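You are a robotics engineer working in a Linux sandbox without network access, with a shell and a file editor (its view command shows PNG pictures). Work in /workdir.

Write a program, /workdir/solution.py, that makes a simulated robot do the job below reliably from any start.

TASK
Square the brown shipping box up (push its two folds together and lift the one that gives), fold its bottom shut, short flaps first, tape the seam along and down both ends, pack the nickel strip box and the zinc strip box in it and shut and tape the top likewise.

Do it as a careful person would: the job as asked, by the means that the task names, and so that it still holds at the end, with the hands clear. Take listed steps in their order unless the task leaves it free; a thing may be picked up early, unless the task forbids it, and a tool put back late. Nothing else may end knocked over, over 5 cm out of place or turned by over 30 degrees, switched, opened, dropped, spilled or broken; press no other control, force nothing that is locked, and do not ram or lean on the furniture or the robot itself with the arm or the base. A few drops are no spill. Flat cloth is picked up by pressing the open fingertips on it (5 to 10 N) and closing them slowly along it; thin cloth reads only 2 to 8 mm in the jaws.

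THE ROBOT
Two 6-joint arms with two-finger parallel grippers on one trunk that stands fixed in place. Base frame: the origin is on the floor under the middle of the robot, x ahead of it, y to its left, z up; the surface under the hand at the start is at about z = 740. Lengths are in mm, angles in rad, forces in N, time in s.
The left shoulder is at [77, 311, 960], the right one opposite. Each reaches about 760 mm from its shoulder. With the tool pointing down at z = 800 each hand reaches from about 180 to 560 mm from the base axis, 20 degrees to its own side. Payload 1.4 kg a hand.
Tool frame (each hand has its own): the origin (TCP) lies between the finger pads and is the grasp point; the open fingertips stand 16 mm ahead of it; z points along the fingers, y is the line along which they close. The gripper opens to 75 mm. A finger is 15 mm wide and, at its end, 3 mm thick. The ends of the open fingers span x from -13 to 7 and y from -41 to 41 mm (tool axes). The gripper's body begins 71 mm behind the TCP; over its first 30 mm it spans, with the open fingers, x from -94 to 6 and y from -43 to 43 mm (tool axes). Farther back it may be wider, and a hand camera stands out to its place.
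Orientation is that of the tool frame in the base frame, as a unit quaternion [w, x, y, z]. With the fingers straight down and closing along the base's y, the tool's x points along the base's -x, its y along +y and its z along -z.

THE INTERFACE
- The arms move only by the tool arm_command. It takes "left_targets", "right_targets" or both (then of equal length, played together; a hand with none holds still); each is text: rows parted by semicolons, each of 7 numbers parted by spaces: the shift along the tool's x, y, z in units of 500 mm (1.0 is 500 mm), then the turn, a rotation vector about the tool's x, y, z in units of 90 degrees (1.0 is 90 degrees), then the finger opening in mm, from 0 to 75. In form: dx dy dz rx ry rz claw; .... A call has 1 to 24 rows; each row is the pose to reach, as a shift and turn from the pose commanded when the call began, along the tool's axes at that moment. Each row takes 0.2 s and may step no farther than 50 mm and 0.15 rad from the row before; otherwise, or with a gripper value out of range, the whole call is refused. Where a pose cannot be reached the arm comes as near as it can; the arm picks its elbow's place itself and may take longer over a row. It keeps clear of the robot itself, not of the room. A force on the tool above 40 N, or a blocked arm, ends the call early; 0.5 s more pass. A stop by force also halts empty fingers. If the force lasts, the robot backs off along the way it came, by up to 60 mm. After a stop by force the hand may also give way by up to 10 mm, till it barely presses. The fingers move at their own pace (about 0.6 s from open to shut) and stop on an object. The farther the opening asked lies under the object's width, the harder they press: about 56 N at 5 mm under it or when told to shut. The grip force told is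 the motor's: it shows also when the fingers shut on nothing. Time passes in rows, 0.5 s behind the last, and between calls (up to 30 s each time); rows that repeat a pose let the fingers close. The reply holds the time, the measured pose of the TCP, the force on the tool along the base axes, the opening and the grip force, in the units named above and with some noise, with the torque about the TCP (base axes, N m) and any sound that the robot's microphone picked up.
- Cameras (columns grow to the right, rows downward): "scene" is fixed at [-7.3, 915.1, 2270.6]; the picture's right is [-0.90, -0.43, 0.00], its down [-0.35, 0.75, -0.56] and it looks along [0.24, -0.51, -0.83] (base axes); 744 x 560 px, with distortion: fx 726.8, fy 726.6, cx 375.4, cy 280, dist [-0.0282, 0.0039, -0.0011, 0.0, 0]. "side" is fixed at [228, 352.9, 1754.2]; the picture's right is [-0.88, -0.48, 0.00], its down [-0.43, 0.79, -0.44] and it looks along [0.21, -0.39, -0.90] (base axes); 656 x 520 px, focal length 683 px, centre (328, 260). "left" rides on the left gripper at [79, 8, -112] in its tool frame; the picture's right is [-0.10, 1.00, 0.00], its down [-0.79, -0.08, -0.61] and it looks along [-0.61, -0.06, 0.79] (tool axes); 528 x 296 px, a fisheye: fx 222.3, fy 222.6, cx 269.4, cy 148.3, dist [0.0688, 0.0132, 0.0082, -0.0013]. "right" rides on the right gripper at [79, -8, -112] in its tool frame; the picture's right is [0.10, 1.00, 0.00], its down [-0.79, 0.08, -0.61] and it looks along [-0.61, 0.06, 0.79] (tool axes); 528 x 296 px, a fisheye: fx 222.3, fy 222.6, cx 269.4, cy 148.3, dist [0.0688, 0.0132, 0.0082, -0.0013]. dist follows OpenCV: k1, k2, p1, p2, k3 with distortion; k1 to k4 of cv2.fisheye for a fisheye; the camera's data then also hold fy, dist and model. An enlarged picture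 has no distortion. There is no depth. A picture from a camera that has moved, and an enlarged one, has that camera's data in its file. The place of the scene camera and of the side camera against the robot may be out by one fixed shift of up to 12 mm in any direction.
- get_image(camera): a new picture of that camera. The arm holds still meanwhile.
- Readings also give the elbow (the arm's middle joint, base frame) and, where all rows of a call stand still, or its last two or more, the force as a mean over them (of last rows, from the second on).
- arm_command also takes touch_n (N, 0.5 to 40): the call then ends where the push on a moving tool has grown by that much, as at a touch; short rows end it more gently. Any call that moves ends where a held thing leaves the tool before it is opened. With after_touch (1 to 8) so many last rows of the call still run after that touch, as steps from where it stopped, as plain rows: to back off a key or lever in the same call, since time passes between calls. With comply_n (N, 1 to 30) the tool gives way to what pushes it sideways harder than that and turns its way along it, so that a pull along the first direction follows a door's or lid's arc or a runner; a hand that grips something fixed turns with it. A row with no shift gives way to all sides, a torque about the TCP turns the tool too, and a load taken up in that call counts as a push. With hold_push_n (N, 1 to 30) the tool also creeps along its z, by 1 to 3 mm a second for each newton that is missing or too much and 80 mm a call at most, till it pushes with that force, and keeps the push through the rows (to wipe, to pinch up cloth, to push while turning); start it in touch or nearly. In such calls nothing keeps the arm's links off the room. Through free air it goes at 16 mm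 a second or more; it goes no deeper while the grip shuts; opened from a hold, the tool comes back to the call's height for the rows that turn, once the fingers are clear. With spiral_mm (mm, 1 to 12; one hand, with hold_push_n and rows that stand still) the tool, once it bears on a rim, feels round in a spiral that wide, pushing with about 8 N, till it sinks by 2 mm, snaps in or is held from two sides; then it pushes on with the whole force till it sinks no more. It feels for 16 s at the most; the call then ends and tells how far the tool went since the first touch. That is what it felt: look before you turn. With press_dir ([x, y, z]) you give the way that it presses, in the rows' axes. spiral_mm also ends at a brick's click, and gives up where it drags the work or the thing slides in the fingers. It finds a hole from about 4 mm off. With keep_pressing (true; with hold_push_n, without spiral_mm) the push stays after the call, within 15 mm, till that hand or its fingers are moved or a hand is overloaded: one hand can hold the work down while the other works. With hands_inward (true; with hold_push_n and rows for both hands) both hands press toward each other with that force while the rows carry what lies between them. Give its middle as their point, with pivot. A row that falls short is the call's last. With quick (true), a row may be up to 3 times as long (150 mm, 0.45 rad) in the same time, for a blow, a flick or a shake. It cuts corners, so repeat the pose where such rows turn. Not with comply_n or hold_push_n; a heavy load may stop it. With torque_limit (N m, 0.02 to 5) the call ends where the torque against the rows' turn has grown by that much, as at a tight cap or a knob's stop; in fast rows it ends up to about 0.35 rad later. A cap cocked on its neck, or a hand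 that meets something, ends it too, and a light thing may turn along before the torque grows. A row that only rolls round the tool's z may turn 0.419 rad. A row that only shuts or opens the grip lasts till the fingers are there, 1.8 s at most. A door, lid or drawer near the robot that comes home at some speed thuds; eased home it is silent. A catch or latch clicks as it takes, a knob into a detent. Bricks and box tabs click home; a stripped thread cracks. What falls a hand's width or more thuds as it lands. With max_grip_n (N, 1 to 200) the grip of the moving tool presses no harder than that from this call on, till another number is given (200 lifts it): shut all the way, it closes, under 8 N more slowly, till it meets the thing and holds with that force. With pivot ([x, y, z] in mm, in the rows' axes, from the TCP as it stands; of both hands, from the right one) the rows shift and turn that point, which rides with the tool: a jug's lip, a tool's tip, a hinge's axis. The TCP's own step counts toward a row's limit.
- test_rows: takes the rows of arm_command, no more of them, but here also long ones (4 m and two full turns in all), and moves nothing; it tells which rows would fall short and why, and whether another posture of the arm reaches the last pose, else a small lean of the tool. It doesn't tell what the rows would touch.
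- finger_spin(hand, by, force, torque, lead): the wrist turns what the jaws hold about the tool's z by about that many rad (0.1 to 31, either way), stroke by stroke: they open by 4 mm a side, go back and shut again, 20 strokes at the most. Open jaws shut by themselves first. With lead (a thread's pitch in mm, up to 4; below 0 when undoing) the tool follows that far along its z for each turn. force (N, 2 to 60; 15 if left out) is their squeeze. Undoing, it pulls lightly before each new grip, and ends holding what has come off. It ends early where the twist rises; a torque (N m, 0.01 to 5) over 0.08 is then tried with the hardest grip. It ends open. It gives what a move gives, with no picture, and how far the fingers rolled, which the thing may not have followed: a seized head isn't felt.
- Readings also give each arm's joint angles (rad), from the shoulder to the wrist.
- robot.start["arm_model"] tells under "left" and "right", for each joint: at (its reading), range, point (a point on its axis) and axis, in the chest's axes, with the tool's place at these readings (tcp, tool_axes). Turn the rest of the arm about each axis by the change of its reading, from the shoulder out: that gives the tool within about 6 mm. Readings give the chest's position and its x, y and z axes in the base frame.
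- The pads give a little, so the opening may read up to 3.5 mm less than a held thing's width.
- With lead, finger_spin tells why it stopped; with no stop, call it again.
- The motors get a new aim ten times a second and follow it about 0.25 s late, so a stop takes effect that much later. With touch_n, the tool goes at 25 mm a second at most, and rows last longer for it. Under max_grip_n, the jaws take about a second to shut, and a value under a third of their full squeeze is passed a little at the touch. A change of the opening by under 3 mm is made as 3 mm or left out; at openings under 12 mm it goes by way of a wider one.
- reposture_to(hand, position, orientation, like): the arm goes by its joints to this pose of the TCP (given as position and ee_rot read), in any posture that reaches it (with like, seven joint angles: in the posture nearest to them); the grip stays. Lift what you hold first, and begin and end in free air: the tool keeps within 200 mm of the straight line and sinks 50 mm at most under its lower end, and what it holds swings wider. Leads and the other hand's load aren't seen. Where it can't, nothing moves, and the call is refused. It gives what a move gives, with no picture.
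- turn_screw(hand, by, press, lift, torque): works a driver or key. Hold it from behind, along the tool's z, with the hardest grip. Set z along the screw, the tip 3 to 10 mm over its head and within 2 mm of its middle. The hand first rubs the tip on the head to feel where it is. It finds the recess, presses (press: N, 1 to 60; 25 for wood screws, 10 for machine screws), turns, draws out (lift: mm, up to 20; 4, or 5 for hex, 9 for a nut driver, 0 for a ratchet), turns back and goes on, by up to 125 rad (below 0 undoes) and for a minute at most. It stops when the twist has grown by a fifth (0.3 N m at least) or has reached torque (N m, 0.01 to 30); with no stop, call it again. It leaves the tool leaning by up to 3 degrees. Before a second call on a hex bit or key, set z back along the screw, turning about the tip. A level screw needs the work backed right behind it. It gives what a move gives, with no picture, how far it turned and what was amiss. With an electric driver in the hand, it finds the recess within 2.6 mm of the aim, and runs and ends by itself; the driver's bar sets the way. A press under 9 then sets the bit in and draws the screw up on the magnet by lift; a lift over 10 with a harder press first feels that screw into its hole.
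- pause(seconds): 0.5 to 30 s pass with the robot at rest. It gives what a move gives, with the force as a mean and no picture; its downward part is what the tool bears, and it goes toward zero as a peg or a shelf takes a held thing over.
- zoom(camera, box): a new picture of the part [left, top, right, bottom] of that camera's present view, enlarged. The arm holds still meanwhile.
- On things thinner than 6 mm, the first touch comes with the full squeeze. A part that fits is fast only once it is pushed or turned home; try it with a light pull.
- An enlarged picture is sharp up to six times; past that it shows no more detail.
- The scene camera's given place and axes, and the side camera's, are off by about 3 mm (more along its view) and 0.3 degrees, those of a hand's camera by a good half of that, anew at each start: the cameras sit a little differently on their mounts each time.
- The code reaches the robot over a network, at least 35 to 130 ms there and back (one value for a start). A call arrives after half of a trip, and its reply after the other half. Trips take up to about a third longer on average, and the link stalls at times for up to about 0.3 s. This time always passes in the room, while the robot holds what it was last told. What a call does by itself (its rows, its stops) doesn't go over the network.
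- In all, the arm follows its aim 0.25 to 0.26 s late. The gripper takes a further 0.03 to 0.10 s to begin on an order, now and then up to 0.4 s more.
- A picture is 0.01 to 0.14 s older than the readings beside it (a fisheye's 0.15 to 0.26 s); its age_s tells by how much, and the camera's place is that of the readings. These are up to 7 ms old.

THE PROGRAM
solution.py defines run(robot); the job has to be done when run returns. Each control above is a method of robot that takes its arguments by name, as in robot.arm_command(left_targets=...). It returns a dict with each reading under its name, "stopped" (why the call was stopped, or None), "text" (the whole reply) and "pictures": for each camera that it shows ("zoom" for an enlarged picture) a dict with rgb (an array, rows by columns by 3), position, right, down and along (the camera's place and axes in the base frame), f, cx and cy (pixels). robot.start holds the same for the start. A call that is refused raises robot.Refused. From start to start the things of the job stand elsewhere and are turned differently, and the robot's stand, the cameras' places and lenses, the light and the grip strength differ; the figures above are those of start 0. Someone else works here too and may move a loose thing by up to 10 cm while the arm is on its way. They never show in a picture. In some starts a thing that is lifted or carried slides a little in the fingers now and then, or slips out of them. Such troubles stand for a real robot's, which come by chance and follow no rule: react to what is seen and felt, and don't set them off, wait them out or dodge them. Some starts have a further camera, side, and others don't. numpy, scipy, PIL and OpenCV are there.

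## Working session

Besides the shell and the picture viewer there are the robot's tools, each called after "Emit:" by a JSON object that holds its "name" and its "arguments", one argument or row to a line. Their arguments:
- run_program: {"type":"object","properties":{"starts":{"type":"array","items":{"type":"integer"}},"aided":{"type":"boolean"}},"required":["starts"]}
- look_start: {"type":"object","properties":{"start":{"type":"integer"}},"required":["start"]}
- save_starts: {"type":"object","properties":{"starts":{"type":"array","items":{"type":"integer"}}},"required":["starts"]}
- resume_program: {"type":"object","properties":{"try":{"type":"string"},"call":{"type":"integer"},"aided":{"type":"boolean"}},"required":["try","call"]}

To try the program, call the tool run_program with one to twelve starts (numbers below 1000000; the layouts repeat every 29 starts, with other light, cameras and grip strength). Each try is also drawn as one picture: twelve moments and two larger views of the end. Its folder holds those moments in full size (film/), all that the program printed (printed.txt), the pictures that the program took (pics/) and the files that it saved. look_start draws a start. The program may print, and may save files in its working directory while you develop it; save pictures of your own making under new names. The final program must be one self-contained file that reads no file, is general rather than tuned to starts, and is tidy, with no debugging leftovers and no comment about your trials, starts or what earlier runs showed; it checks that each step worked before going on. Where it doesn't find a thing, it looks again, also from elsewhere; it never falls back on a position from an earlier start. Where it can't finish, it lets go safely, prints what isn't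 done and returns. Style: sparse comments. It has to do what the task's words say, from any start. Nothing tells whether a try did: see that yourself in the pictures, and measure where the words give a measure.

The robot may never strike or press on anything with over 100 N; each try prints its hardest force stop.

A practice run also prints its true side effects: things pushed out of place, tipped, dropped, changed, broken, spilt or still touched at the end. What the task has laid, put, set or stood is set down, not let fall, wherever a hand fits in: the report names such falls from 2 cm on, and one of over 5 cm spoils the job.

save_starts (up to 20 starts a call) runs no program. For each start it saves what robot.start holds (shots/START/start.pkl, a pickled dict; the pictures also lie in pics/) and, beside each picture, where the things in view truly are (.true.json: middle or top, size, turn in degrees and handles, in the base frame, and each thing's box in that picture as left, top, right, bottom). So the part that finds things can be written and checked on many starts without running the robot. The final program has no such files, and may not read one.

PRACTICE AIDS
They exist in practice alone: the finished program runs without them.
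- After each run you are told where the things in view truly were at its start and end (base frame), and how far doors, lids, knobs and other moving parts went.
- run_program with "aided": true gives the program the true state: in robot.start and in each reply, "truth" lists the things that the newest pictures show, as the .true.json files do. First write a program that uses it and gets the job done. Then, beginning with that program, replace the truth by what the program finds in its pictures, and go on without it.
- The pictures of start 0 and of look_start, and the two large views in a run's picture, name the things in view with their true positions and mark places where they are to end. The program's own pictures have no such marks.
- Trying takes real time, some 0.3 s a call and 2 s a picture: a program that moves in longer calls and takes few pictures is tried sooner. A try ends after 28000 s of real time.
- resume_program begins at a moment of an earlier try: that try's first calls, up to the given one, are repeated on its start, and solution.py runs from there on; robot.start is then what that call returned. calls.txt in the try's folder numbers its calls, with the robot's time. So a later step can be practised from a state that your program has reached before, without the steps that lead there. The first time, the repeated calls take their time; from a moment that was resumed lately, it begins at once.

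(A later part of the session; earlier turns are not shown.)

```bash
cd /workdir && cat src/f_moves.py && sed -n 1,448p src/j_job.py
```

```text
# ---------------------------------------------------------------- the hands' ways, each in the frame of its work

def from_local(x, p, height=TABLE):
    return Rz(x[2]) @ p + (x[0], x[1], height)


def to_local(x, p, height=TABLE):
    return Rz(-x[2]) @ (p - (x[0], x[1], height))


def framed(x, goals, height=TABLE):
    """Goals given about the place x = (x, y, turn), in the base frame."""
    if not isinstance(goals, Goal):
        return [framed(x, goal, height) for goal in goals]
    return goals.but(p=from_local(x, goals.p, height), R=Rz(x[2]) @ goals.R, force=Rz(x[2]) @ goals.force)


def backstop(z=3, push=0, press=0):
    return Goal((0, 111, z), Rx(-35) @ DOWN, 0, (0, -push, -press), (0, -2.5, 16))


def lifter(y, z, gap=7, force=(0, 0, 0)):
    return Goal((0, y, z), Rx(38) @ DOWN, gap, force, (0, gap / 2 + 2.5, 16))


def wall_push(shear):
    """The push that bends the folds, so that lifting one does not tip the box."""
    return min(18, 2.9 / sin(shear)) * np.clip((50 - shear) / 30, 0, 1)


def rising_wall(shear):
    """The lifting fingers on the wall that rises, a little under its fold."""
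    under, slope = np.clip((shear - 20) * 0.4, 0, 18), max(shear, 69)
    p = 135 * vec(-cos(shear), sin(shear)) - under * vec(-cos(slope), sin(slope)) - min(3, under / 3) * vec(sin(shear), cos(shear))
    return lifter(p[0] - 100, p[1] + 2, force=wall_push(shear) * Y)


def on_fold(shear, press=0, radius=135):
    return lifter(-100 - radius * cos(shear), 2 + radius * sin(shear), force=-press * Z)


def flap_fingers(dip):
    return aim(vec(cos(dip), 0, -sin(dip)), -Y)


def hook(tilt, dip, depth, gap, shift=(0, 0, 0)):
    """The lower finger under the upper long flap of the lying box, as that tilts about its far end."""
    p = vec(115.5, -15, 0) + Ry(tilt) @ vec(-231, 0, 143) + shift
    return Goal(p, flap_fingers(dip), gap, at=(0, gap / 2, 16 - depth))


HOOKING = [hook(0, 60, 0, 75, (-20, 0, 70)), hook(0, 55, 15, 75, (-15, 0, 0)), hook(0, 40, 48, 75, (-4, 0, -3)),
           *(hook(tilt, 40 - tilt, 50, gap) for tilt, gap in ((5, 60), (10, 45), (15, 28), (20, 12)))]


def raising(start, end):
    """From the hooked box at `start` until it stands at `end`, whose x lies along the short walls."""
    first = vec(*(start[:2] + Rz(start[2])[:2, 0] * 31), start[2])
    goals = []
    for tilt, lift in [(20, 12), *((tilt, 15) for tilt in range(30, 91, 10)), (90, -1)]:
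        p = Ry(tilt) @ vec(-115.5, -15, 71.5) + Z * (lift + 73 * cos(tilt) + 115.5 * sin(tilt))
        goals.append(framed(first + (end - first) * (tilt - 20) / 70, Goal(p, flap_fingers(tilt), 0, at=(0, 0, -34))))
    return goals + [goals[-1].but(65 * Z, gap=40, R=Rz(30) @ Ry(-14) @ Rz(-30) @ goals[-1].R)]


def on_flap(side, half, radius, angle, lean, force=0, back=0, pitch=0):
    """A fingertip on the flap that is hinged `half` to that side, folded in by `angle`."""
    out = Y * side
    along, normal = Z * cos(angle) - out * sin(angle), out * cos(angle) + Z * sin(angle)
    R = Rx(-side * lean) @ Ry(-pitch) @ DOWN
    return Goal(out * half - X * back + along * radius + normal * 3, R, 0, -force * normal, (0, 0, 14))


def on_short(side, radius, angle, force=0, lean=35):
    return on_flap(side, 102, radius, angle, lean, force, back=35).but(-4 * Z)


def on_long(side, radius, angle, force=0):
    return on_flap(side, 72, radius, angle, 45, force, pitch=10)


def round_long(side, turn, pitch, bend=0):
    """The jaws round a long flap that is bent out by an angle."""
    R = Rx(-side * bend)
    return Goal(72 * side * Y + R @ Z * 25, R @ Rz(turn) @ Ry(-pitch) @ DOWN, 50, at=(0, 0, 0))


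def holding(x, y, z, press=0):
    """The left fingertip on the shut flaps, leaning far out of the gun's way."""
    return Goal((x, y, z + 2), Rx(-55) @ DOWN, 0, -press * Z, (0, -2.5, 15))


def pinching(side, x, z, half, squeeze=0):
    return Goal((x, side * half, z), Rx(-side * 45) @ Ry(-10) @ DOWN, 0, -side * squeeze * Y, (0, -side * 2.5, 15))


def on_strip(turn, pitch=0, along=0, roll=0):
    return framed((0, 0, turn), Goal((along, 0, 31), Rx(roll) @ Ry(-pitch) @ DOWN, 75, at=(0, 0, 0)), 0)


OFF_CENTRE = -30  # of the grip on a strip box, so that the palm fits between the walls


def packing(along, turn, height=0):
    """The hand that holds a strip box across the box's floor."""
    return framed((along, 0, 0), on_strip(turn, 0, OFF_CENTRE), 2 * CARD + height).but(gap=0)


def on_handle(lean):
    return Goal(ROLLER + (-195, 33.5, -6), Ry(-lean) @ DOWN, 75, at=(0, 0, 0))


HALF_RUN, BEND = 99.0, 17.0
CORNER = HALF_RUN + np.pi / 2 * BEND
FIRST, LAST = -CORNER - 42, CORNER + 37


def track(way):
    """The roller's middle, the normal into the box and the tangent, `way` from mid-seam towards -x."""
    turn = np.sign(way) * np.clip((abs(way) - HALF_RUN) / BEND, 0, np.pi / 2)
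    normal, tangent = vec(np.sin(turn), 0, -np.cos(turn)), vec(-np.cos(turn), 0, -np.sin(turn))
    beyond = np.sign(way) * max(abs(way) - CORNER, 0)
    return vec(-np.clip(way, -HALF_RUN, HALF_RUN), 0, -3) - BEND * normal + beyond * tangent, normal, tangent


def way_of(p):
    along, up = abs(p[0]) - HALF_RUN, p[2] + 3
    if along <= 0 and up > -4:
        return -p[0]
    return -np.sign(p[0]) * (CORNER - up if up <= 0 else HALF_RUN + BEND * np.arctan2(along, up))


def gun_turn(slope):
    """The gun's axes with its handle raised by `slope` from the way it goes."""
    return np.c_[vec(cos(slope), 0, -sin(slope)), vec(sin(slope), 0, cos(slope)), -Y]


def taping(grip, way, out=0, steer=0, slope=None):
    """The hand that holds the gun by `grip`, with the roller on its track or `out` from it."""
    p, normal, _ = track(way)
    slope = slope or np.interp(way, [-CORNER - 45, -CORNER, -90, 0, 95], [79, 73, 68, 54, 40])
    return Goal(p - out * normal, rot(-normal * rad(steer)) @ gun_turn(slope) @ grip.R, 0, at=roller_in(grip))


def roller_in(grip):
    return grip.R.T @ (ROLLER - grip.p)


def slid(grip, x):
    """The grip after the held thing has shifted by x[:3] and turned by x[3:] degrees about it."""
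    R = rot(-rad(x[3:]))
    return grip.but(p=grip.p - R @ x[:3], R=R @ grip.R)


def carried(blocks, grip, p, R):
    return placed(blocks, R @ grip.R.T, p - R @ grip.R.T @ grip.p)


def in_hand(blocks, grip):
    return (corners(blocks) - grip.tcp) @ grip.R


# ---------------------------------------------------------------- the job

SPRUNG = 78, 52  # the angles to which folded short and long flaps spring back


def apart(a, b):
    return norm(a[:2] - b[:2]), abs(wrap(a[2] - b[2], 180))


class Job(Handler):
    def __init__(self, robot):
        super().__init__(robot)
        self.taped, self.patched, self.inside, self.packed = set(), set(), {}, False
        self.aimed, self.tried = None, Counter()

    def meet(self, goals):
        """Brings the hands to where a step on the box begins, and sees that the box is still there."""
        for arm, goal in goals.items():
            self.travel(arm, goal, hold=2)
        self.confirm_box(*self.both)

    def drag(self, x):
        """Slides and turns the flat box to its site under two fingertips."""
        site = self.sites["flat"]
        self.clear_table()
        places = sweep(x[:3], vec(*site[:2], x[2] + np.clip(wrap(site[2] - x[2]), -100, 100)), (0, -70))

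        def way(arm, slant, lean, pitch):
            spot = Rz(slant - (places[0][2] + places[-1][2]) / 2) @ Y * 100 * arm.side + (0, -70, 7)
            return [Goal(from_local(place, spot), Rx(-arm.side * lean) @ Ry(-pitch) @ DOWN, 0, -4 * Z) for place in places]

        def margins(arm, *option):
            return np.r_[self.margins(arm, way(arm, *option)[::3], ("arm", "table", "box")), 35 - abs(option[0]) / 4]

        slants = {slant: {arm: best_of(product([slant], (15, 30), (0, 15, 30)), lambda o: margins(arm, *o)) for arm in self.both}
                  for slant in (0, 20, -20)}
        choice = best_of(slants.values(), lambda options: [margins(arm, *options[arm]) for arm in self.both])
        ways = {arm: way(arm, *choice[arm]) for arm in self.both}
        self.log("drag", list(choice.values()), [margins(arm, *choice[arm]).min() for arm in self.both])
        self.meet({arm: goals[0].but(60 * Z, force=0 * Z) for arm, goals in ways.items()})
        self.expect(lies(places[-1]), lies(places[-1], 15))
        self.move({arm: [goals[0].but(force=0 * Z), goals[0]] for arm, goals in ways.items()}, step=7, hold=2)
        self.move(ways, step=12, hold=2)
        self.firm_up(*self.both)
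        self.log("dragged", *[arm.lag() for arm in self.both], *[arm.goal.force for arm in self.both])
        self.move({arm: [arm.goal.but(force=0 * Z), arm.goal.but(60 * Z, force=0 * Z)] for arm in self.both})

    def open_box(self, x):
        """Pushes the two folds together, lifts the one that gives, and takes the wall past upright to spring back square."""
        left, right = self.both

        def go(a=None, b=None, **options):
            self.move({arm: framed(x, goals) for arm, goals in ((left, a), (right, b)) if goals}, **options)

        def check(most):
            lags = [Rz(-x[2]) @ arm.lag() for arm in self.both]
            self.log("  lags", *lags)
            if lags[0][1] < -most or lags[0][2] > 10 or lags[1][1] > most or lags[1][2] < -most:
                raise Trouble("a fingertip has slipped off its fold")
            if lags[1][1] < -48:
                go(b=[lifter(-225, 70), lifter(-235, 33), lifter(-240, 8), lifter(-255, 8)], step=10)
                raise Trouble("the fold does not give")

        self.sites["flat"], shear = x[:3], x[3]
        self.clear_table()
        start = lifter(-251, 3, 0) if shear < 7 else rising_wall(shear).but(vec(0, -22, -6), force=0 * Z)
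        self.meet({left: framed(x, backstop(50)), right: framed(x, start.but(47 * Z))})
        self.expect(*(lies(x, angle) for angle in (90, FLAT, 18, 40, 65)))
        go(backstop(3, 0, 2), start.but(force=-2 * Z * (shear < 7)), step=7, hold=2)
        if shear < 7:
            floor = to_local(x, right.point(start.at))[2]
            go(b=[lifter(-249, floor + 5, 0), lifter(-216, floor + 4, 0)], step=5)
            fold = to_local(x, right.point(start.at))[1]
            x, shear = np.r_[from_local(x, (fold + 235) * Y)[:2], x[2]], 13
            self.log("fold", floor, fold, to_local(x, left.point(left.goal.at)))
            stop = to_local(x, left.goal.p)[1] - 111
            go(backstop(6).but((stop + 12) * Y), lifter(-243, 16, 0))  # a fold that has ridden up drops back
            self.grip(right, 7)
            go(backstop(3, 0, 2).but((stop + 4) * Y), lifter(-239, 5, force=(0, 0, -2)), step=5, hold=2)
            go(backstop(3, 6, 4).but(stop * Y), lifter(-235, 5, force=(0, 8, -2)), step=0.4)
            check(16)
            go(backstop(3, 8, 5).but(stop * Y), lifter(-235, 33, force=(0, 8, 0)), step=5, hold=2)
            check(18)
            go(backstop(3, 24, 5).but(stop * Y), lifter(-235, 33, force=(0, 24, -2.4)), hold=3)
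            check(24)
            self.wait(5)
        stop = to_local(x, left.goal.p)[1] - 111
        for angles in np.array_split(np.linspace(shear, 90, 24)[1:], 5):
            go([backstop(3, max(wall_push(a), 3), 5).but(stop * Y) for a in angles], [rising_wall(a) for a in angles], step=10, hold=0)
            check(45)
        go([backstop(3).but(stop * Y), backstop(38).but(30 * Y), backstop(133).but(130 * Y)])
        go(b=on_fold(90, 4), hold=2)
        go(b=[on_fold(a, 4) if a < 112 else on_fold(a, 0, 132) for a in range(95, 141, 5)], hold=3)
        self.wait(5)
        go(b=[*(on_fold(a) for a in range(135, 109, -5)), on_fold(100, 0, 160), on_fold(90, 0, 190)])

    def trim_square(self, x):
        """Rocks the box by its upper fold until it stands square."""
        goal = 90 + np.clip((90 - x[3]) * 1.2, -25, 25)
        self.meet({self.right: framed(x, on_fold(x[3], 0, 175))})
        self.expect(lies(x, 90), lies(x, x[3]))
        self.move({self.right: framed(x, [on_fold(x[3], 0, 150), on_fold(x[3], 4)])}, step=8, hold=2)
        self.move({self.right: framed(x, [on_fold(a, 4) for a in np.linspace(x[3], goal, 6)])}, step=8, hold=4)
        self.move({self.right: framed(x, [on_fold((goal + 90) / 2, 0, 150), on_fold(90, 0, 190)])}, step=8)

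    def stand_up(self, x):
        arm, site = self.right, self.sites["bottom flaps"]
        self.meet({arm: framed(x, HOOKING[0])})
        self.expect(stands("bottom", site), lies(x, 90))
        self.move({arm: framed(x, HOOKING[1:3])}, step=15)
        self.move({arm: framed(x, HOOKING[3:])}, step=10)
        self.grip(arm, 0)
        self.check_grip(arm, "box")
        *carry, down, away = raising(x[:3], crosswise(site))
        self.move({arm: carry}, step=20)
        self.move({arm: down}, step=5, hold=2)
        self.grip(arm, 40)
        self.move({arm: away})

    def aim_for(self, site, x):
        """The site, moved against the miss of the last try at it."""
        if self.aimed is not None and np.less(apart(x, self.aimed), (15, 5)).all():
            site = site[:3] + np.r_[self.aimed[:2] - x[:2], wrap(self.aimed[2] - x[2], 180)] * 0.6
        self.aimed = site[:3]
        return self.aimed

    def shift_box(self, site, x):
        """Takes the standing box by a long flap and turns it to a site."""
        def way(option):
            _, side, roll, turn, pitch = option
            return [framed(place, round_long(side, roll, pitch), RIM[self.up]) for place in sweep(x[:3], vec(site[0], site[1], turn))]

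        def margins(option):
            goals = way(option)
            return [self.margins(option[0], goals[::2] + [goals[0].but(70 * Z), goals[-1].but(70 * Z)], MOVABLE),
                    60 - abs(option[3] - x[2]) / 4 - abs(option[4]) / 2]

        site = self.aim_for(site, x)
        nearest = x[2] + wrap(site[2] - x[2], 180)
        turns = {nearest, nearest - 180 * np.sign(nearest - x[2])} if abs(nearest - x[2]) > 60 else {nearest}
        option = best_of(product(self.both, (-1, 1), (0, 180), turns, (0, 15, 30, -12)), margins)
        self.log("shift", option[0].name, option[1:], np.min(margins(option)[0]))
        arm, goals = option[0], way(option)
        self.meet({arm: goals[0].but(70 * Z)})
        self.expect((self.up, np.r_[site[:2], option[3], x[3:]]), (self.up, x))
        self.move({arm: goals[0]}, step=20, hold=2)
        self.grip(arm, 0)
        self.check_grip(arm, "box")
        self.move({arm: [goal.but(10 * Z, gap=0) for goal in goals] + [goals[-1].but(-Z, gap=0)]}, step=15, hold=2)
        self.grip(arm, 40)
        self.move({arm: arm.goal.but(70 * Z)})

    def straighten(self, x):
        """Bends back a long flap that leans in and would stop the short ones."""
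        def way(roll, pitch):
            grip = round_long(side, roll, pitch).but(-35 * sin(lean) * side * Y, gap=60)
            bent = [round_long(side, roll, pitch, bend).but(gap=0, force=-4 * Z) for bend in (3, min(0.8 * lean + 6, 35))]
            return framed(x, [grip.but(70 * Z), grip, *bent], RIM[self.up])

        side, lean = 1 if x[6] > x[4] else -1, max(x[4], x[6])
        arm, *option = best_of(product(self.both, (0, 180), (0, 15, 30, -12)),
                               lambda o: [self.margins(o[0], way(*o[1:]), MOVABLE), 60 - abs(o[2]) / 2])
        above, grip, upright, bent = way(*option)
        self.log("straighten", arm.name, option, side, lean)
        self.meet({arm: above})
        self.expect((self.up, np.where(np.arange(8) == 5 + side, 0, x)), (self.up, x))
        self.move({arm: grip}, step=20, hold=2)
        self.grip(arm, 0)
        self.check_grip(arm, "box")
        self.move({arm: [upright, bent]}, step=5, turn=0.05)
        self.wait(8)
        self.move({arm: upright.but(force=0 * Z)}, step=5, turn=0.05)
        self.grip(arm, 40)
        self.move({arm: arm.goal.but(70 * Z)})

    def fold_short(self, x):
        """Bends both short flaps far in, so that they spring back no farther than to nearly shut."""
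        def way(arm, *poses):
            least = flap_angle(x, Rz(frame[2]) @ Y * arm.side) - 10
            goals = [on_short(arm.side, radius, angle, force * (angle > least), *lean) for radius, angle, force, *lean in poses]
            return framed(frame, goals, RIM[self.up])

        def go(*poses, step):
            self.move({arm: way(arm, *poses) for arm in self.both}, step=step)

        frame = crosswise(x)
        self.meet({arm: way(arm, (95, -35, 0))[0] for arm in self.both})
        self.expect(*((self.up, np.r_[x[:5], a, x[6], b]) for a, b in product((SPRUNG[0], 0), repeat=2)))
        go((66, -25, 0), (62, -10, 0), step=15)
        go((60, 0, 0), (60, 15, 2), (60, 30, 3), (60, 45, 3.5), (60, 60, 4), step=8)
        go((56, 75, 4, 30), (56, 90, 4, 30), (52, 105, 5, 22), (52, 123, 5, 22), (52, 140, 5, 22), step=8)
        self.wait(60)
        go(*((52, angle, 0, 25) for angle in (120, 100, 80, 60, 30)), (100, 0, 0, 25), step=15)

    def expect_shut(self, x):
        self.expect(*(stands(self.up, x, SPRUNG[0], angle) for angle in (90, SPRUNG[1], 20)))

    def follow_box(self, frame, angle):
        """The frame of the box after it has slid aside under fingers that hold its long flaps at an angle."""
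        fit = self.fit_box(*stands(self.up, frame, SPRUNG[0], angle), [self.look(who) for who in self.eyes])
        aside = to_local(frame, np.r_[fit.x[:2], 0])[1] * (fit.score > 0.5)
        return np.r_[from_local(frame, aside * Y)[:2], frame[2]], aside

    def fold_long(self, x):
        """Shuts the long flaps together; if one stays behind, it follows while the other hand holds the box down."""
        def way(arm, *poses):
            return framed(frame, [on_long(arm.side, *pose) for pose in poses], height)

        def go(*poses):
            self.move({arm: way(arm, *poses) for arm in self.both}, step=6, hold=3)

        def rest(arm):
            poses = (62, 15, 5), (62, 22, 7), (60, 35, 7), (58, 45, 7), (55, 60, 6), (52, 75, 6), (50, 90, 7)
            return [pose for pose in poses if pose[1] > angles[arm]]

        def span():
            return norm(self.left.point() - self.right.point())

        frame, height = lengthwise(x), RIM[self.up]
        angles = {arm: np.clip(flap_angle(x, Rz(frame[2]) @ Y * arm.side), 0, 60) for arm in self.both}
        fresh, aside = min(angles.values()) < 25, 0
        self.meet({arm: way(arm, (95, angles[arm] - 35))[0] for arm in self.both})
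        self.expect_shut(x)
        self.move({arm: way(arm, (68, angles[arm] - 25), (64, angles[arm] - 10)) for arm in self.both}, step=15)
        if max(angles.values()) < 25:
            go((62, 0, 0), (62, 15, 5), (62, 22, 7))
            self.log("long", span())
            if span() > 104:  # both have met the short flaps, which give way slowly
                go((60, 20, 12))
                for i in range(90):
                    if span() < 92:
                        break
                    self.wait(4)
                else:
                    self.expect(stands(self.up, x), stands(self.up, x, SPRUNG[0]))
                    raise Trouble("the short flaps are in the way")
                self.log("waited", i * 4, span())
            go((60, 33, 7))
            frame, aside = self.follow_box(frame, 35)
            self.log("aside", aside, span())
            angles = {arm: 33 + 1.3 * aside * arm.side for arm in self.both}
        first, last = sorted(self.both, key=angles.get, reverse=True)
        if angles[first] - angles[last] < 15:
            go(*rest(last))
        else:
            self.move({first: way(first, *rest(first)[:-2], (48, 75, 6), (43, 90, 8), (43, 90, 21))}, step=6, hold=3)
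            if aside:
                self.wait(20)
                self.expect_shut(self.follow_box(frame, 45)[0])
                raise Trouble("the box has slid aside")
            for goal in way(last, *((r + 3, a, 1.4 * force) if a < 40 else (r, a, force) for r, a, force in rest(last))):
                self.move({last: goal, first: first.goal.but(force=-goal.force * (1, 1, 0) - 21 * Z)}, step=6, hold=6)
                if (Rz(-frame[2]) @ last.lag())[1] * last.side > 8:
                    break
            self.move({first: first.goal.but(force=-7 * Z)})
        self.wait(30 if fresh else 3)
        frame = self.follow_box(frame, 90)[0]
        self.log("shut", *[to_local(frame, arm.point(), height) for arm in self.both])
        self.expect_shut(frame)
        if span() > 68 or not all(-11 < arm.point()[2] - height < 15 for arm in self.both):
            raise Trouble("the long flaps are not shut")
        self.note_box(*stands(self.up, frame, 90, 90))

    def hold_shut(self):
        """Lays the left fingertip across both long flaps, to free the right hand."""
        left, right = self.both
        x, height = self.places["box"], RIM[self.up]
        self.move({left: framed(x, [on_long(1, 54, 70), on_long(1, 54, 45), holding(-70, 10, 62), holding(-70, -9, 52)], height)}, step=15)
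        self.move({left: framed(x, [holding(-70, -9, 30), holding(-70, -9, 10, 4), holding(-70, -9, 0, 9)], height)}, step=8, hold=2)
        self.move({left: left.goal.but(force=-HOLD * Z), right: [right.goal.but(force=0 * Z), framed(x, on_long(-1, 70, 45), height)]}, step=15)
        self.log("held", to_local(x, left.point(), height))
        if left.point()[2] < height - 12:
            raise Trouble("the fingertip has slipped between the flaps")

    def seal(self, x):
        left, right = self.both
        self.fold_long(x)
        self.hold_shut()
        self.attempt(self.take_gun, self.sites[self.up][3], arms=[right])
        taper = Taper(self)
        try:
            whole = taper.run()
        except Trouble:
            taper.give_up()
            raise
        finally:
            self.expect_shut(self.places["box"])
        self.log("whole", whole)
        if whole or self.up in self.patched:
            self.taped.add(self.up)
        self.patched.add(self.up)
        self.move({left: [left.goal.but(force=0 * Z), left.goal.but(50 * Z, force=0 * Z)]})
        self.put_down(right, self.places["gun"])

    def carry_box(self, x, start, way, state):
        """Takes the box between two fingertips on its long walls, and leads them through places and heights."""
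        x, half, bias = lengthwise(x), 73, np.zeros(3)

        def goals(place, z, out=0, squeeze=9):
            return {arm: framed(place, pinching(arm.side, -8, 0, half + out, squeeze), z).but(bias * arm.side) for arm in self.both}

        def span():
            return norm(self.left.point(self.left.goal.at) - self.right.point(self.right.goal.at))

        self.meet(goals(x, start + 110, 45, 0))
        self.expect(state, *self.expected)
        self.move(goals(x, start, 25, 0), step=20)
        self.move(goals(x, start, 5, 0), step=10)
        self.move(goals(x, start, -5, 0), step=4)
        self.move(goals(x, start, -5), hold=2)
        half = span() / 2
        x = np.r_[x[:2] + np.mean([arm.lag() @ Rz(x[2])[:, 1] for arm in self.both]) * Rz(x[2])[:2, 1], x[2]]
        self.log("pinch", half, x)
        way = np.array([(*x, start), *way])
        for a, b in zip(way, way[1:]):
            for *place, z in np.linspace(a, b, pieces(norm((b - a) * (1, 1, 2, 1)) / 16) + 1)[1:]:
                self.move(goals(place, z), step=8, turn=0.07, hold=0)
                uneven, across = (self.left.lag() - self.right.lag()) / 2 + bias, Rz(place[2])[:, 1]
                bias = np.clip(bias - 0.6 * (uneven - across * (uneven @ across)), -25, 25)
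                if span() < 2 * half - 15:
                    raise Trouble("the box has slipped from the fingers")
            self.log("swing", b, span() - 2 * half, bias)
        self.move(goals(place, z, 0, 0), step=5)
        self.move(goals(place, z, 25, 0), step=5)
        self.move(goals(place, z + 130, 50, 0))

    def slide_box(self, site, x):
        """Slides a box that has no upright flap to be taken by."""
        site, height = self.aim_for(site, x), min(RIM[self.up] - 40, 820)
        turned = x[2] + wrap(site[2] - x[2], 180)
        self.carry_box(x, height, [(*site, height)], (self.up, np.r_[site[:2], turned, x[3:]]))

    def turn_over(self, x):
        """Lifts the box low on its walls, so that it swings over, and sets it down."""
        site, below = self.sites["landing"], 84
        start, radius, over, middle = RIM["bottom"] + 2 - below, np.hypot(110, below), site - (52, 0, 0), (x[0], *site[1:])
        way = [(*middle, start), (*middle, 935), (*over, 935), (*over, TABLE + radius * cos(20))]
        way += [(*(over + radius * (sin(a) - sin(20)) * X), TABLE - 2 + radius * cos(a)) for a in (35, 45, 52.6)]
        self.carry_box(x, start, way, stands("top", site))

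    def pack(self, x):
        """Sets the next strip box down across the box's floor, or on the first one if that leaves no room."""
        def way(turn):
            goal = framed(x, packing(along, turn, height))
            return [self.eased(arm, goal.but((lift - height) * Z)) for lift in range(175, height + 50, -20)] + [goal]

        def margins(goals):
            return [self.margins(arm, goals[::3] + goals[-1:], ("table", *MOVABLE)), 40 + 100 * (goals[0].R[2, 2] ** 2 - 1)]

        arm, x = self.left, lengthwise(x)
        self.inside.update(self.contents(x))
        missing = [name for name in STRIPS if name not in self.inside]
        self.packed = not missing
        if self.packed:
            return
        name, along, height = missing[0], 33, 0
        for near, far in self.inside.values():
            along = min(near - 36, -33) if near + far > 0 else max(far + 36, 33)
            if abs(along) > 50:
                along, height = (near + far) / 2, 36
        *goals, goal = best_of(map(way, (90, -90)), margins)
        self.log("pack", name, list(self.inside.values()), along, height, margins(goals + [goal]), goal.R[:, 0])
        self.find_loose(name)
        if not self.within_reach(name):
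            self.stow(name, self.obstacles["box"])
            self.find_loose(name)
        self.take_strip(name, self.places[name], {(0, OFF_CENTRE, 0): 45})
        self.meet({arm: goals[0]})
        self.check_grip(arm, name)
        self.firm_up(arm)
        try:
            self.move({arm: [g.but(force=arm.goal.force) for g in goals]}, step=15)
            self.set_down(arm, goal, gap=60)
            self.inside[name] = along + vec(-26, 26)
        finally:
            self.move({arm: [g.but(gap=None) for g in goals[::-1] if g.p[2] > arm.goal.p[2]]}, step=15)

    def at_site(self, x, name, margins):
        """Whether the work meant for the named site can be done where the box is."""
        site = self.sites[name]
        here = np.r_[x[:2], x[2] if self.up == "side" else site[2] + wrap(x[2] - site[2], 180), site[3:]]
        self.log("site", name, site, worst(margins(here)), worst(margins(site)))
        self.tried[name] += 1
        return worst(margins(here)) > min(worst(margins(site)) - 4, 14) - 3 * max(self.tried[name] - 2, 0) ** 2 and apart(here, site)[0] < 45

    def next_step(self, x):
        """What is to be done next, going by how the box stands."""
        up = self.up
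        if up == "side":
            if x[3] < 25 and not self.at_site(x, "flat", lambda x: self.squaring_margins(np.r_[x, self.sites["bottom flaps"][:2]])):
                return self.drag,
            return (self.open_box if x[3] < 70 else self.trim_square if abs(x[3] - 90) > 2.5 else self.stand_up),
        if up in self.taped and min(x[4], x[6]) > 64:
            return (self.turn_over,) if up == "bottom" else None
        self.taped.discard(up)
        if up == "top" and not self.packed:
            return (self.pack,) if self.at_site(x, "landing", self.packing_margins) else (self.shift_box, self.sites["landing"])
        step, name, margins, mover = self.seal, up, self.sealing_margins, self.shift_box
        if max(x[4], x[6]) > 25 and self.tried["seal", up]:
            mover = self.slide_box
        elif min(x[5], x[7]) < 55 and self.tried["fold_short", up] < 4:
            if max(x[4], x[6]) > (3 if self.tried["fold_short", up] else 5) and self.tried["straighten", up] < 4:
                return self.straighten,
            step, name, margins = self.fold_short, up + " flaps", self.short_flap_margins
        if not self.at_site(x, name, partial(margins, end=up)):
            return mover, self.sites[name]
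        self.tried[name] = 0
        return step,

    def work(self):
        troubles = 0
        while troubles < 12:
            try:
                x = self.find_box()
                step = self.next_step(x)
                if step is None:
                    return
                key = step[0].__name__, self.up
                self.tried[key] += 1
                if self.tried[key] > (8 if step[0] == self.seal else 20):
                    break
                self.log("STEP", step[0].__name__, self.up)
                step[0](*step[1:], x)
            except Trouble as trouble:
                troubles += 1
                self.log("TROUBLE", trouble)
                print("Beginning anew: %s." % trouble)
                self.attempt(self.recover)
        raise Trouble("a step keeps failing")

    def unfinished(self):
        steps = {"squaring the box up": self.up != "side", "shutting and taping the bottom": "bottom" in self.taped,
                 "packing the strip boxes": self.packed, "shutting and taping the top": "top" in self.taped}
        return [step for step, done in steps.items() if not done] or ["putting the gun back"]


def run(robot):
    job = Job(robot)
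    try:
        job.attempt(job.survey)
        job.plan_sites()
        job.work()
        job.attempt(job.return_gun)
        job.park()
        print("The box is packed and taped.")
    except (Trouble, robot.Refused) as trouble:
        print("Not done: %s (%s)." % (", ".join(job.unfinished()), trouble))
        job.let_go()
```

```bash
cd /workdir && cat dev/dbg.py && cat src/d_things.py && cat src/g_plan.py
```

```text
import sys,os,pickle,glob,json,time
sys.path.insert(0,'/workdir/dev')
from prog import *
import prog
np.set_printoptions(precision=2,suppress=True,linewidth=170)
def ii(v): return '('+','.join('%.0f'%a for a in np.ravel(v))+')'
def ff(v): return '('+','.join('%.1f'%a for a in np.ravel(v))+')'
def rgbof(v):
    g=1/np.maximum(np.exp(v.chroma).max(2),1)*v.light
    return np.clip(np.dstack([np.exp(v.chroma[...,1])*g,g,np.exp(v.chroma[...,0])*g])*1.25,0,255).astype(np.uint8)
def draw(v,blocks=None,colour='card',s=1,text=''):
    im=rgbof(v);im[~v.clear]=im[~v.clear]//2+np.uint8([50,0,0]);im=cv2.resize(im,None,fx=s,fy=s,interpolation=cv2.INTER_CUBIC)
    if blocks is not None:
        _,_,px,n=v.outline(blocks,9);o,sh=edge_offsets(v.depth(colour),px,n,3)
        for p,e,k in zip(px,o,sh): cv2.circle(im,tuple(np.int32(np.clip((p+.5)*s-.5,-1e4,1e4)*8)),8,(0,255,0) if abs(e)<2 else (0,0,255) if k else (255,255,0),-1,cv2.LINE_AA,3)
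    cv2.putText(im,text,(4,14),0,.5,(0,255,255));return im
def sheet(ims,cols=3,path='/workdir/view/b.png',w=528,h=296):
    ims=[cv2.resize(i,(int(i.shape[1]*h/i.shape[0]),h),interpolation=cv2.INTER_AREA) for i in ims];ims=[np.pad(i[:,:w],((0,0),(0,max(0,w-i.shape[1])),(0,0))) for i in ims]
    ims+=[ims[0]*0]*(-len(ims)%cols);cv2.imwrite(path,np.vstack([np.hstack(ims[i:i+cols]) for i in range(0,len(ims),cols)]))
def things(s):
    T={}
    for f in glob.glob('/workdir/shots/%d/pics/*.true.json'%s): T.update({t['name'].replace('brown shipping ',''):t for t in json.load(open(f))['things']})
    return T
DRY=bool(os.environ.get('DRY'))
def quiet():
    if not DRY: sys.stdout=open('log.txt','w',buffering=1)
def armstr(a):
    return '%s%s e%s g%.0f'%(a.name[0].upper(),ii(a.point(a.goal.at)),ii(a.lag()),a.gap)
def fmt(a):
    if isinstance(a,(float,np.floating)): return '%.2f'%a if abs(a)<3 else '%.1f'%a
    if isinstance(a,np.ndarray): return ff(a)
    if isinstance(a,(list,tuple)): return '['+' '.join(map(fmt,a))+']'
    return str(a)
Base=getattr(prog,'Job',Watcher)
class Dev(Base):
    n=0;verbose=False
    def __init__(s,robot):
        s.truth={};s.took(robot.start);super().__init__(robot)
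    def took(s,r):
        for t in r.get('truth',[]): s.truth[t['name'].replace('brown shipping ','')]=t
    def call(s,control,**k):
        s.n+=1;r=super().call(control,**k);s.took(r)
        if control=='arm_command' and not DRY:
            with open('dev.txt','a') as f:
                for a,part in s.rows.items():
                    n=k[a.name+'_targets'].count(';')+1
                    if r['stopped']: n=min(n,int(re.findall(r'row (\d+)',r['stopped'])[0]))
                    p,R,_=part[n-1];p1,R1=a.chain.pose(a.joints);d=norm(p-p1)
                    if d>35 or r['stopped']: print(s.n,a.name,'%.0f %.1f'%(d,deg(norm(rotvec(R@R1.T)))),ii(p-p1),ff(deg(a.chain.solve(p,R)[0]-a.joints)),ii(deg(a.joints)),'step %.0f'%norm(p-a.sent[0]),n,'STOP' if r['stopped'] and a.name in r['stopped'] else '',file=f)
        if control=='get_image': s.pics={**getattr(s,'pics',{}),**r['pictures']}
        if r.get('heard') not in(None,'','rip') or r.get('stopped'): print(s.n,'**',r.get('heard') or '',r.get('stopped') or '')
        for k_,v in r.items():
            if 'reach' in k_:
                a=s.left if k_.startswith('left') else s.right;Q=[a.chain.solve(p,R)[0]+a.error[:6] for p,R,_ in s.rows.get(a,[])[-4:]]
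                print(s.n,'** reach',a.name,str(v)[:100],[(ii(deg(q)),int(a.fold(q)),int(distance(a.body(q,22),np.array(s.obstacles['shelf'])).min())) for q in Q[-2:]])
        return r
    def send(s,rows):
        s.rows=rows;super().send(rows);s.rows={}
    def log(s,*a): print(s.n,*map(fmt,a))
    def move(s,paths,**k):
        for a,p in paths.items():
            for g in([p] if isinstance(p,Goal) else p):
                sl=a.solve(g)[1]
                if sl<-1: print('  ! slack %.0f'%sl,a.name,ii(g.p),ii(deg(a.solve(g)[0])));break
        super().move(paths,**k)
        if s.verbose: print(s.n,*[armstr(a) for a in paths])
    def save(s,name):
        if DRY: return
        d={k:v for k,v in s.__dict__.items() if k not in('robot','pics','rows')};pickle.dump(d,open('ck_%s.pkl'%name,'wb'));print('CK',name)
def restore(robot,run,name):
    j=Dev.__new__(Dev);j.__dict__=pickle.load(open(glob.glob('/workdir/runs/%s*/ck_%s.pkl'%(run,name))[0],'rb'));j.robot=robot
    j.__dict__.setdefault('aimed',None);j.__dict__.setdefault('inside',{});j.__dict__.setdefault('tried',Counter())
    if DRY: robot.attach(j)
    return j
def tbox(s):
    T=s.truth;g=lambda n:('%.0f'%T['box '+n]['now']) if 'box '+n in T and 'now' in T['box '+n] else '-'
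    b=T.get('box',{})
    return 'T front%s yaw %s tilt %s shear %s B %s T %s'%(ii(b.get('centre',[])),b.get('yaw'),b.get('tilt'),g('left wall'),'/'.join(g(k+' bottom flap') for k in('left','right','front','back')),'/'.join(g(k+' top flap') for k in('left','right','front','back')))
class Stop(Exception): pass
def _fb(s):
    if s.n>getattr(s,'n0',-1): s.save('%d'%s.n)
    try: return Base.find_box(s)
    finally: print('    ',tbox(s))
def _fit(s,up,x,views):
    f=Base.fit_box(s,up,x,views)
    if not DRY and f.score>getattr(s,'bestfit',{}).get(s.n,0):
        s.bestfit={s.n:f.score};sheet([draw(v,f.blocks,text='%d %.2f'%(s.n,f.score)) for v in views],3,'fit_%04d.jpg'%s.n)
    return f
def _ns(s,x):
    st=Base.next_step(s,x)
    if st and UNTIL and (st[0].__name__+' '+s.up).startswith(UNTIL[0]): raise Stop
    return st
UNTIL=[]
Dev.find_box=_fb;Dev.fit_box=_fit;Dev.next_step=_ns
def trueroller(s):
    from scipy.optimize import least_squares
    g=s.truth['red tape gun'];C=vec(*g['centre']);H=vec(*g['handles'][0])-C;G0=s.right.pose()[1]@s.right.grip.R.T
    def res(w):
        G=rot(w)@G0;y=rad(g['yaw'])
        return np.r_[G@vec(-94,-17,0)-H,100*(G[2,2]-cos(g['tilt'])),100*(G[1,0]*np.cos(y)-G[0,0]*np.sin(y)),2*w]
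    w=least_squares(res,np.zeros(3)).x;G=rot(w)@G0
    return C+G@vec(141.5,-50.5,0),G,deg(G0.T@w)
def trueclosed(s):
    t=s.truth['box'];u=Rz(t['yaw'])@X;v=np.cross(Z,u);c=vec(*t['centre'])
    k=np.sign(v@(vec(*s.truth['box back wall']['centre'])-c));c=c+72*k*v;return vec(c[0],c[1],wrap(t['yaw'],180))

def go(robot,run=None,ck=None,until=None):
    quiet();j=restore(robot,run,ck) if run else Dev(robot);UNTIL[:]=[until] if until else [];j.n0=j.n
    try:
        if not run: j.attempt(j.survey);j.plan_sites();print({k:ii(v) for k,v in j.sites.items()})
        j.work();j.attempt(j.return_gun);j.park();print('DONE',tbox(j));ends(j)
    except Stop: print('STOPPED')
    except Trouble as e: print('FAILED',e,tbox(j));j.save('fail');j.let_go()
    except Exception:
        import traceback;print('FAILED CRASH',traceback.format_exc()[-900:]);j.save('fail')
    return j
def _probe(s,height):
    if 'box' not in s.truth: return ''
    P,G,w=trueroller(s);b=trueclosed(s);x=s.places['box'];t=to_local(b,P,height);r=to_local(x,s.right.point(roller_in(s.right.grip)),height)-getattr(s,'offset',0);r0=to_local(x,s.right.point(roller_in(s.grasp)),height)
    return 'true%s err%s raw%s box%s seen %.1f %s sight %.1f %d'%(ii(t),ii(r-t),ii(r0-t),ii(b-x[:3]),s.seen[0],ii(s.seen[1][[0,2,4,5]]),*s.sight[:2])
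Dev.probe=_probe
def _trace(s,i,way,y,press,pull,height,rip):
    s.tr=(s.tr if i%6 else [])+['%.0f/%.0f'%(way,y)]
    if i%6==5: print(s.n,*s.tr,'P%d/%.1f'%(press,pull),s.probe(height))
Dev.trace=_trace
def _wg(s,*a,**k):
    try: Base.watch_grip(s,*a,**k)
    except Trouble:
        if 'red tape gun' in s.truth and holds(s.right,'gun'): print('  grip',s.seen[0],ff(s.seen[1]),'true roller err',ii(s.right.point(roller_in(s.grasp))-trueroller(s)[0]),ii(s.right.point(roller_in(s.right.grip))-trueroller(s)[0]))
        raise
Dev.watch_grip=_wg
def _wb(s):
    Base.watch_box(s)
    try:
        pics={k:{**p,'rgb':cv2.imencode('.png',p['rgb'])[1]} for k,p in s.pics.items() if k in('right','scene')}
        d={k:v for k,v in s.__dict__.items() if k not in('robot','pics','rows')};pickle.dump((d,pics),open('w_%04d.pkl'%s.n,'wb'))
    except Exception as e: print('dump',e)
#Dev.watch_box=_wb

def from_quaternion(q):
    return rot(unit(vec(*q[1:]) + 1e-12) * 2 * np.arctan2(norm(q[1:]), q[0]))
def ends(j):
    x=lengthwise(j.places['box']);ims=[]
    far=[(a,b*k,c) for a in(50,80,110) for b in(0,100,160,220) for c in (130,180,230) for k in(-1,1)]
    for tgt,offs in (((-103,0,-45),[(-120,60,170),(-120,120,150),(-140,160,120)]),((103,0,-45),far),((0,0,0),[(-60,-120,260),(-60,120,260)])):
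        try:
            t=from_local(x,vec(*tgt),RIM['top'])
            opts=[(arm,viewpoint(t+Rz(x[2])@vec(*o),t,u),o) for arm in j.both for o in offs for u in range(0,360,30)]
            opts=[o for o in opts if o[0].solve(o[1])[1]>3]
            arm,g,o=max(opts,key=lambda o:min(j.margins(o[0],[o[1]]).min(),25)+30*abs(o[2][0])/norm(o[2]))
            v=j.look_from(arm,g);im=rgbof(v)
            if tgt[0]:
                k=np.sign(tgt[0]);src=v.project(np.array([from_local(x,vec(103.5*k,-k*y,z),TABLE) for z in range(110,-15,-1) for y in range(-80,80)])).reshape(125,160,2).astype(np.float32)
                im=cv2.resize(cv2.remap(im,src[...,0],src[...,1],cv2.INTER_LINEAR),None,fx=1.3,fy=1.3)
            else:
                src=v.project(np.array([from_local(x,vec(a,y,0),RIM['top']) for y in range(80,-80,-1) for a in range(-115,115)])).reshape(160,230,2).astype(np.float32)
                im=cv2.remap(im,src[...,0],src[...,1],cv2.INTER_LINEAR)
            ims.append(im[:160]);j.park(arm)
        except (Trouble,ValueError) as e: print('ends',e)
    cv2.imwrite('ends.png',np.hstack(ims))
def _peek(s):
    s.look('scene');print('   peek',tbox(s))
Dev.peek=_peek
def _peek(s):
    s.look('scene');print('   peek',tbox(s),'gap',s.right.gap)
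    if os.path.exists('/workdir/dev/ZOOM'):
        s.zs=getattr(s,'zs',[])+[s.robot.zoom(camera='right',box=[240,100,300,145])['pictures']['zoom']['rgb'][...,::-1]];s.n+=1;sheet(s.zs,4,w=400,h=300)
Dev.peek=_peek
def _peek(s):
    s.look('scene');s.look(s.left);print(s.n,'peek',*[armstr(a) for a in s.both],tbox(s))
Dev.peek=_peek
# ---------------------------------------------------------------- the things

LONG, SHORT, CARD, FLAP = 200.0, 140.0, 3.5, 70.4
HINGE = (46.0, 42.0)  # of the long and short flaps, from the middle of the walls
FLAP_WIDTH = (195.0, 132.0)
FLAT = 2.3  # the shear of the flat box


def carton(shear=90, upper=(0, 0, 0, 0), lower=(0, 0, 0, 0)):
    """Walls and flaps about the middle of the box, x along the long walls; sides in the order -y, +x, +y, -x."""
    edges = [LONG * X, SHORT * vec(cos(shear), sin(shear), 0)]
    blocks = []
    for i in range(4):
        sign, kind = 1 if i < 2 else -1, i % 2
        along = unit(edges[kind]) * sign
        out = cross(along, Z)
        middle = edges[1 - kind] * (sign if kind else -sign) / 2 + out * CARD / 2
        blocks.append([middle, edges[kind] / 2 + along, out * CARD / 2, Z * HINGE[kind]])
        for end, angle in ((1, upper[i]), (-1, lower[i])):
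            tip = Z * end * cos(angle) - out * sin(angle)
            blocks.append([middle + Z * end * HINGE[kind] + tip * FLAP / 2, along * FLAP_WIDTH[kind] / 2,
                           cross(along, tip) * CARD / 2, tip * FLAP / 2])
    return np.array(blocks)


def lying(shear=FLAT):
    """The box on a long wall, its bottom towards -x; the origin is under the middle of that wall."""
    blocks = carton(shear)
    blocks[:, 0] += vec(cos(shear), sin(shear), 0) * SHORT / 2 + Y * CARD
    return blocks @ np.c_[-Y, Z, -X].T


def on_table(blocks, x):
    return placed(blocks, Rz(x[2]), vec(x[0], x[1], TABLE))


RISE = {"bottom": HINGE[0] + FLAP, "top": HINGE[0] + 1}
RIM = {end: TABLE + rise + HINGE[0] for end, rise in RISE.items()}


def box_shape(up, x):
    """The box with its "side", "bottom" or "top" up. x: place, turn, shear and the four upper flaps' angles."""
    if up == "side":
        return on_table(lying(*x[3:]), x)
    return on_table(placed(carton(x[3], x[4:], [90 * (up == "top")] * 4), np.eye(3), Z * RISE[up]), x)


def box_bulk(up, x):
    """The box as an obstacle: filled up to its flaps' tips when it stands."""
    if up == "side":
        return box_shape(up, x)
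    half = (RIM[up] - TABLE + FLAP * cos(min(x[4:]))) / 2
    return np.vstack([box_shape(up, x), on_table([block(half * Z, (LONG / 2, SHORT / 2, half))], x)])


def lies(x, shear=FLAT):
    return "side", np.r_[x[:3], shear]


def stands(up, x, short=0, long=0):
    return up, np.r_[x[:3], 90, long, short, long, short]


def flap_angle(x, direction):
    """How far the standing box's upper flap on that side is folded in."""
    return x[4 + round((heading(direction) - x[2]) / 90 + 1) % 4]


def disc(centre, radius, half, count=6):
    return [block(centre, (radius * cos(90 / count), radius * sin(90 / count), half), Rz(180 * i / count)) for i in range(count)]


STRIP = np.array([block((0, 0, 18), (50, 26, 18))])
# The gun as it lies, x towards its head: its red handle and hub, its handle and roll from close by, and all of it.
HANDLE = block((-88, -16.5, 29), (64, 10, 15))
GUN_RED = np.array([HANDLE, *disc((36, 9.5, 54.5), 36, 1)])
GUN_NEAR = np.array([block((-89, -16.5, 29), vec(64, 10.5, 15) - 3.5 * np.roll(cut, i)) for cut in ((0, 1, 1), (1, 0.3, 0.3))
                     for i in range(3)] + disc((37, 9, 29), 54, 24, 12))
GUN_BUTT = np.array([block((-125, -16.5, 29), (15, 4, 6))])
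GUN = np.array([HANDLE, *disc((37, 9, 29), 54, 29)[::2], block((105, -42, 29), (50, 21, 29))])
ROLLER = vec(141.5, -50.5, 29)
# The leaflet's sloping face and what is behind it, from the middle of its foot.
LEAFLET = np.array([block(Ry(20) @ vec(40, 0, 141), (40, 212, 141), Ry(20))])


# ---------------------------------------------------------------- choosing where to work

MOVABLE = ("arm", "box", *STRIPS)


def lengthwise(x):
    """The same place, with x along the long walls and away from the robot."""
    return vec(x[0], x[1], wrap(x[2], 180))


def crosswise(x):
    """The same place, with x along the short walls and away from the robot."""
    return vec(x[0], x[1], wrap(x[2] - 90, 180))


def sweep(start, end, pivot=(0, 0), count=6):
    """Places from one to another, turning about a pivot; the shift is done before the turn is."""
    a, b = (x[:2] + Rz(x[2])[:2, :2] @ pivot for x in (start, end))
    turns = np.linspace(start[2], end[2], count + 1)
    return [vec(*(a + (b - a) * min(1, 1.5 * i / count) - Rz(turn)[:2, :2] @ pivot), turn) for i, turn in enumerate(turns)]


class Planner(Watcher):
    def room(self, blocks, ignore=MOVABLE):
        others = [b for name, b in self.obstacles.items() if name not in ("table", *ignore)]
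        return distance(corners(blocks), np.vstack(others)).min()

    def support(self, x, half):
        """How far a rectangle at this place keeps inside the table's edges."""
        points = corners(on_table([block((0, 0, 0), (*half, 0))], x))[:, :2]
        return np.r_[points.min(0) - self.bounds[0], self.bounds[1] - points.max(0)].min()

    def short_flap_margins(self, x, end):
        frame, poses = crosswise(x), ((95, -35), (60, 30), (52, 130, 0, 22))
        return [self.room(box_shape(*stands(end, x))) - 15, self.support(x, (102, 72)) + 5,
                *(self.margins(arm, framed(frame, [on_short(arm.side, *p) for p in poses], RIM[end]), MOVABLE) for arm in self.both)]

    def squaring_margins(self, x):
        flat, end = x[:3], vec(x[3], x[4], x[2])
        return [self.room(box_shape("side", flat)) - 10, self.support(flat, (70, 130)), 45 - abs(x[2]), 90 - norm(end - flat) / 2,
                self.support(flat + (0, 200, 0), (1, 1)) + 30,
                self.margins(self.left, framed(flat, [backstop(3), backstop(50)]), ("table", *MOVABLE)),
                self.margins(self.right, framed(flat, [lifter(-251, 3), on_fold(90), on_fold(138)]), ("table", *MOVABLE)),
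                self.margins(self.right, framed(flat, HOOKING[:3]) + raising(flat, end)[::3], MOVABLE),
                *self.short_flap_margins(end + (0, 0, 90), "bottom")]

    def sealing_margins(self, x, end):
        """x: the box's place and the hand's lean on the gun."""
        grip = on_handle(x[3])
        rolling = [taping(grip, FIRST, 8), taping(grip, -CORNER, 15), taping(grip, -95, 13), taping(grip, CORNER + 10, 8),
                   *(taping(grip, way, 0, steer) for way in (90, LAST) for steer in (-2, 2))]
        margins = [self.support(x, (102, 72)) + (5 if end == "bottom" else 35), 45 - abs(x[3] - 20) * 1.3, (38 - x[3]) * 4,
                   self.margins(self.right, framed(x, rolling, RIM[end]), ("table", "gun", *MOVABLE), in_hand(GUN, grip)),
                   self.margins(self.left, framed(x, [holding(-70, -9, 50), holding(-70, -9, 0), holding(0, 50, 0)], RIM[end]), MOVABLE)]
        for arm in self.both:
            goals = [on_long(arm.side, 95, -35), on_long(arm.side, 50, 90)]
            goals += [pinching(arm.side, -8, z, 80) for z in (-82, 35)] if end == "bottom" else []
            margins.append(self.margins(arm, framed(x, goals, RIM[end]), MOVABLE))
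        return margins

    def packing_margins(self, x):
        goals = framed(lengthwise(x), [packing(33, turn) for turn in (90, -90)])
        return [self.support(x, (102, 72)) + 35, max(self.margins(self.left, [goal], ("table", *MOVABLE)).min() for goal in goals) + 22]

    def gun_margins(self, x, lean):
        goal = framed(x, on_handle(lean))
        goals = [goal.but(shift) for shift in (0, -35 * goal.R[:, 2], -75 * goal.R[:, 2], 60 * Z, 120 * Z)]
        return self.margins(self.right, goals, ("table", "gun", *MOVABLE))

    def plan_sites(self):
        near = max(self.bounds[0, 0] + 95, 365)
        x = optimum([(near, y, 0, near - 15, y / 2 - 50) for y in range(-180, 121, 30)], (15, 20, 8, 15, 20), self.squaring_margins)
        self.sites = {"flat": x[:3], "bottom flaps": vec(x[3], x[4], x[2] + 90)}
        self.sites["top flaps"] = optimum([(near - 15, y, 90) for y in range(-120, 81, 40)], (15, 20, 8),
                                          lambda x: self.short_flap_margins(x, "top") + [60 - abs(x[2] - 90) * 2])
        far = min(self.leaflet[0] - 165, 430)
        for end in RIM:
            options = [(far, y, turn, 24 - turn / 2) for y, turn in ((-180, 0), (-140, 0), (-120, 10), (-90, 15), (-60, 20), (0, 20), (60, 23))]
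            self.sites[end] = optimum(options, (-15, 20, 6, 6), partial(self.sealing_margins, end=end))
        options = [vec(max(self.bounds[0, 0] + 125, 385), self.sites["bottom"][1] / 2 + aside, 0) for aside in range(0, 91, 10)]
        self.sites["landing"] = max(options, key=lambda x: min(self.packing_margins(x)[1], 8))

    def work_area(self):
        """Everything that the box and the hands near the table will pass over."""
        flat = self.sites["flat"]
        area = [on_table([block((0, -70, 0), (116, 172, 60))], x) for x in sweep(self.places["box"][:3], flat, (0, -70))]
        area.append(on_table([block((45, 150, 0), (60, 50, 60))], flat))
        return np.vstack(area + [on_table(disc((0, 0, 0), 130, 60), x) for x in map(self.sites.get, ("bottom flaps", "bottom", "landing"))])
```

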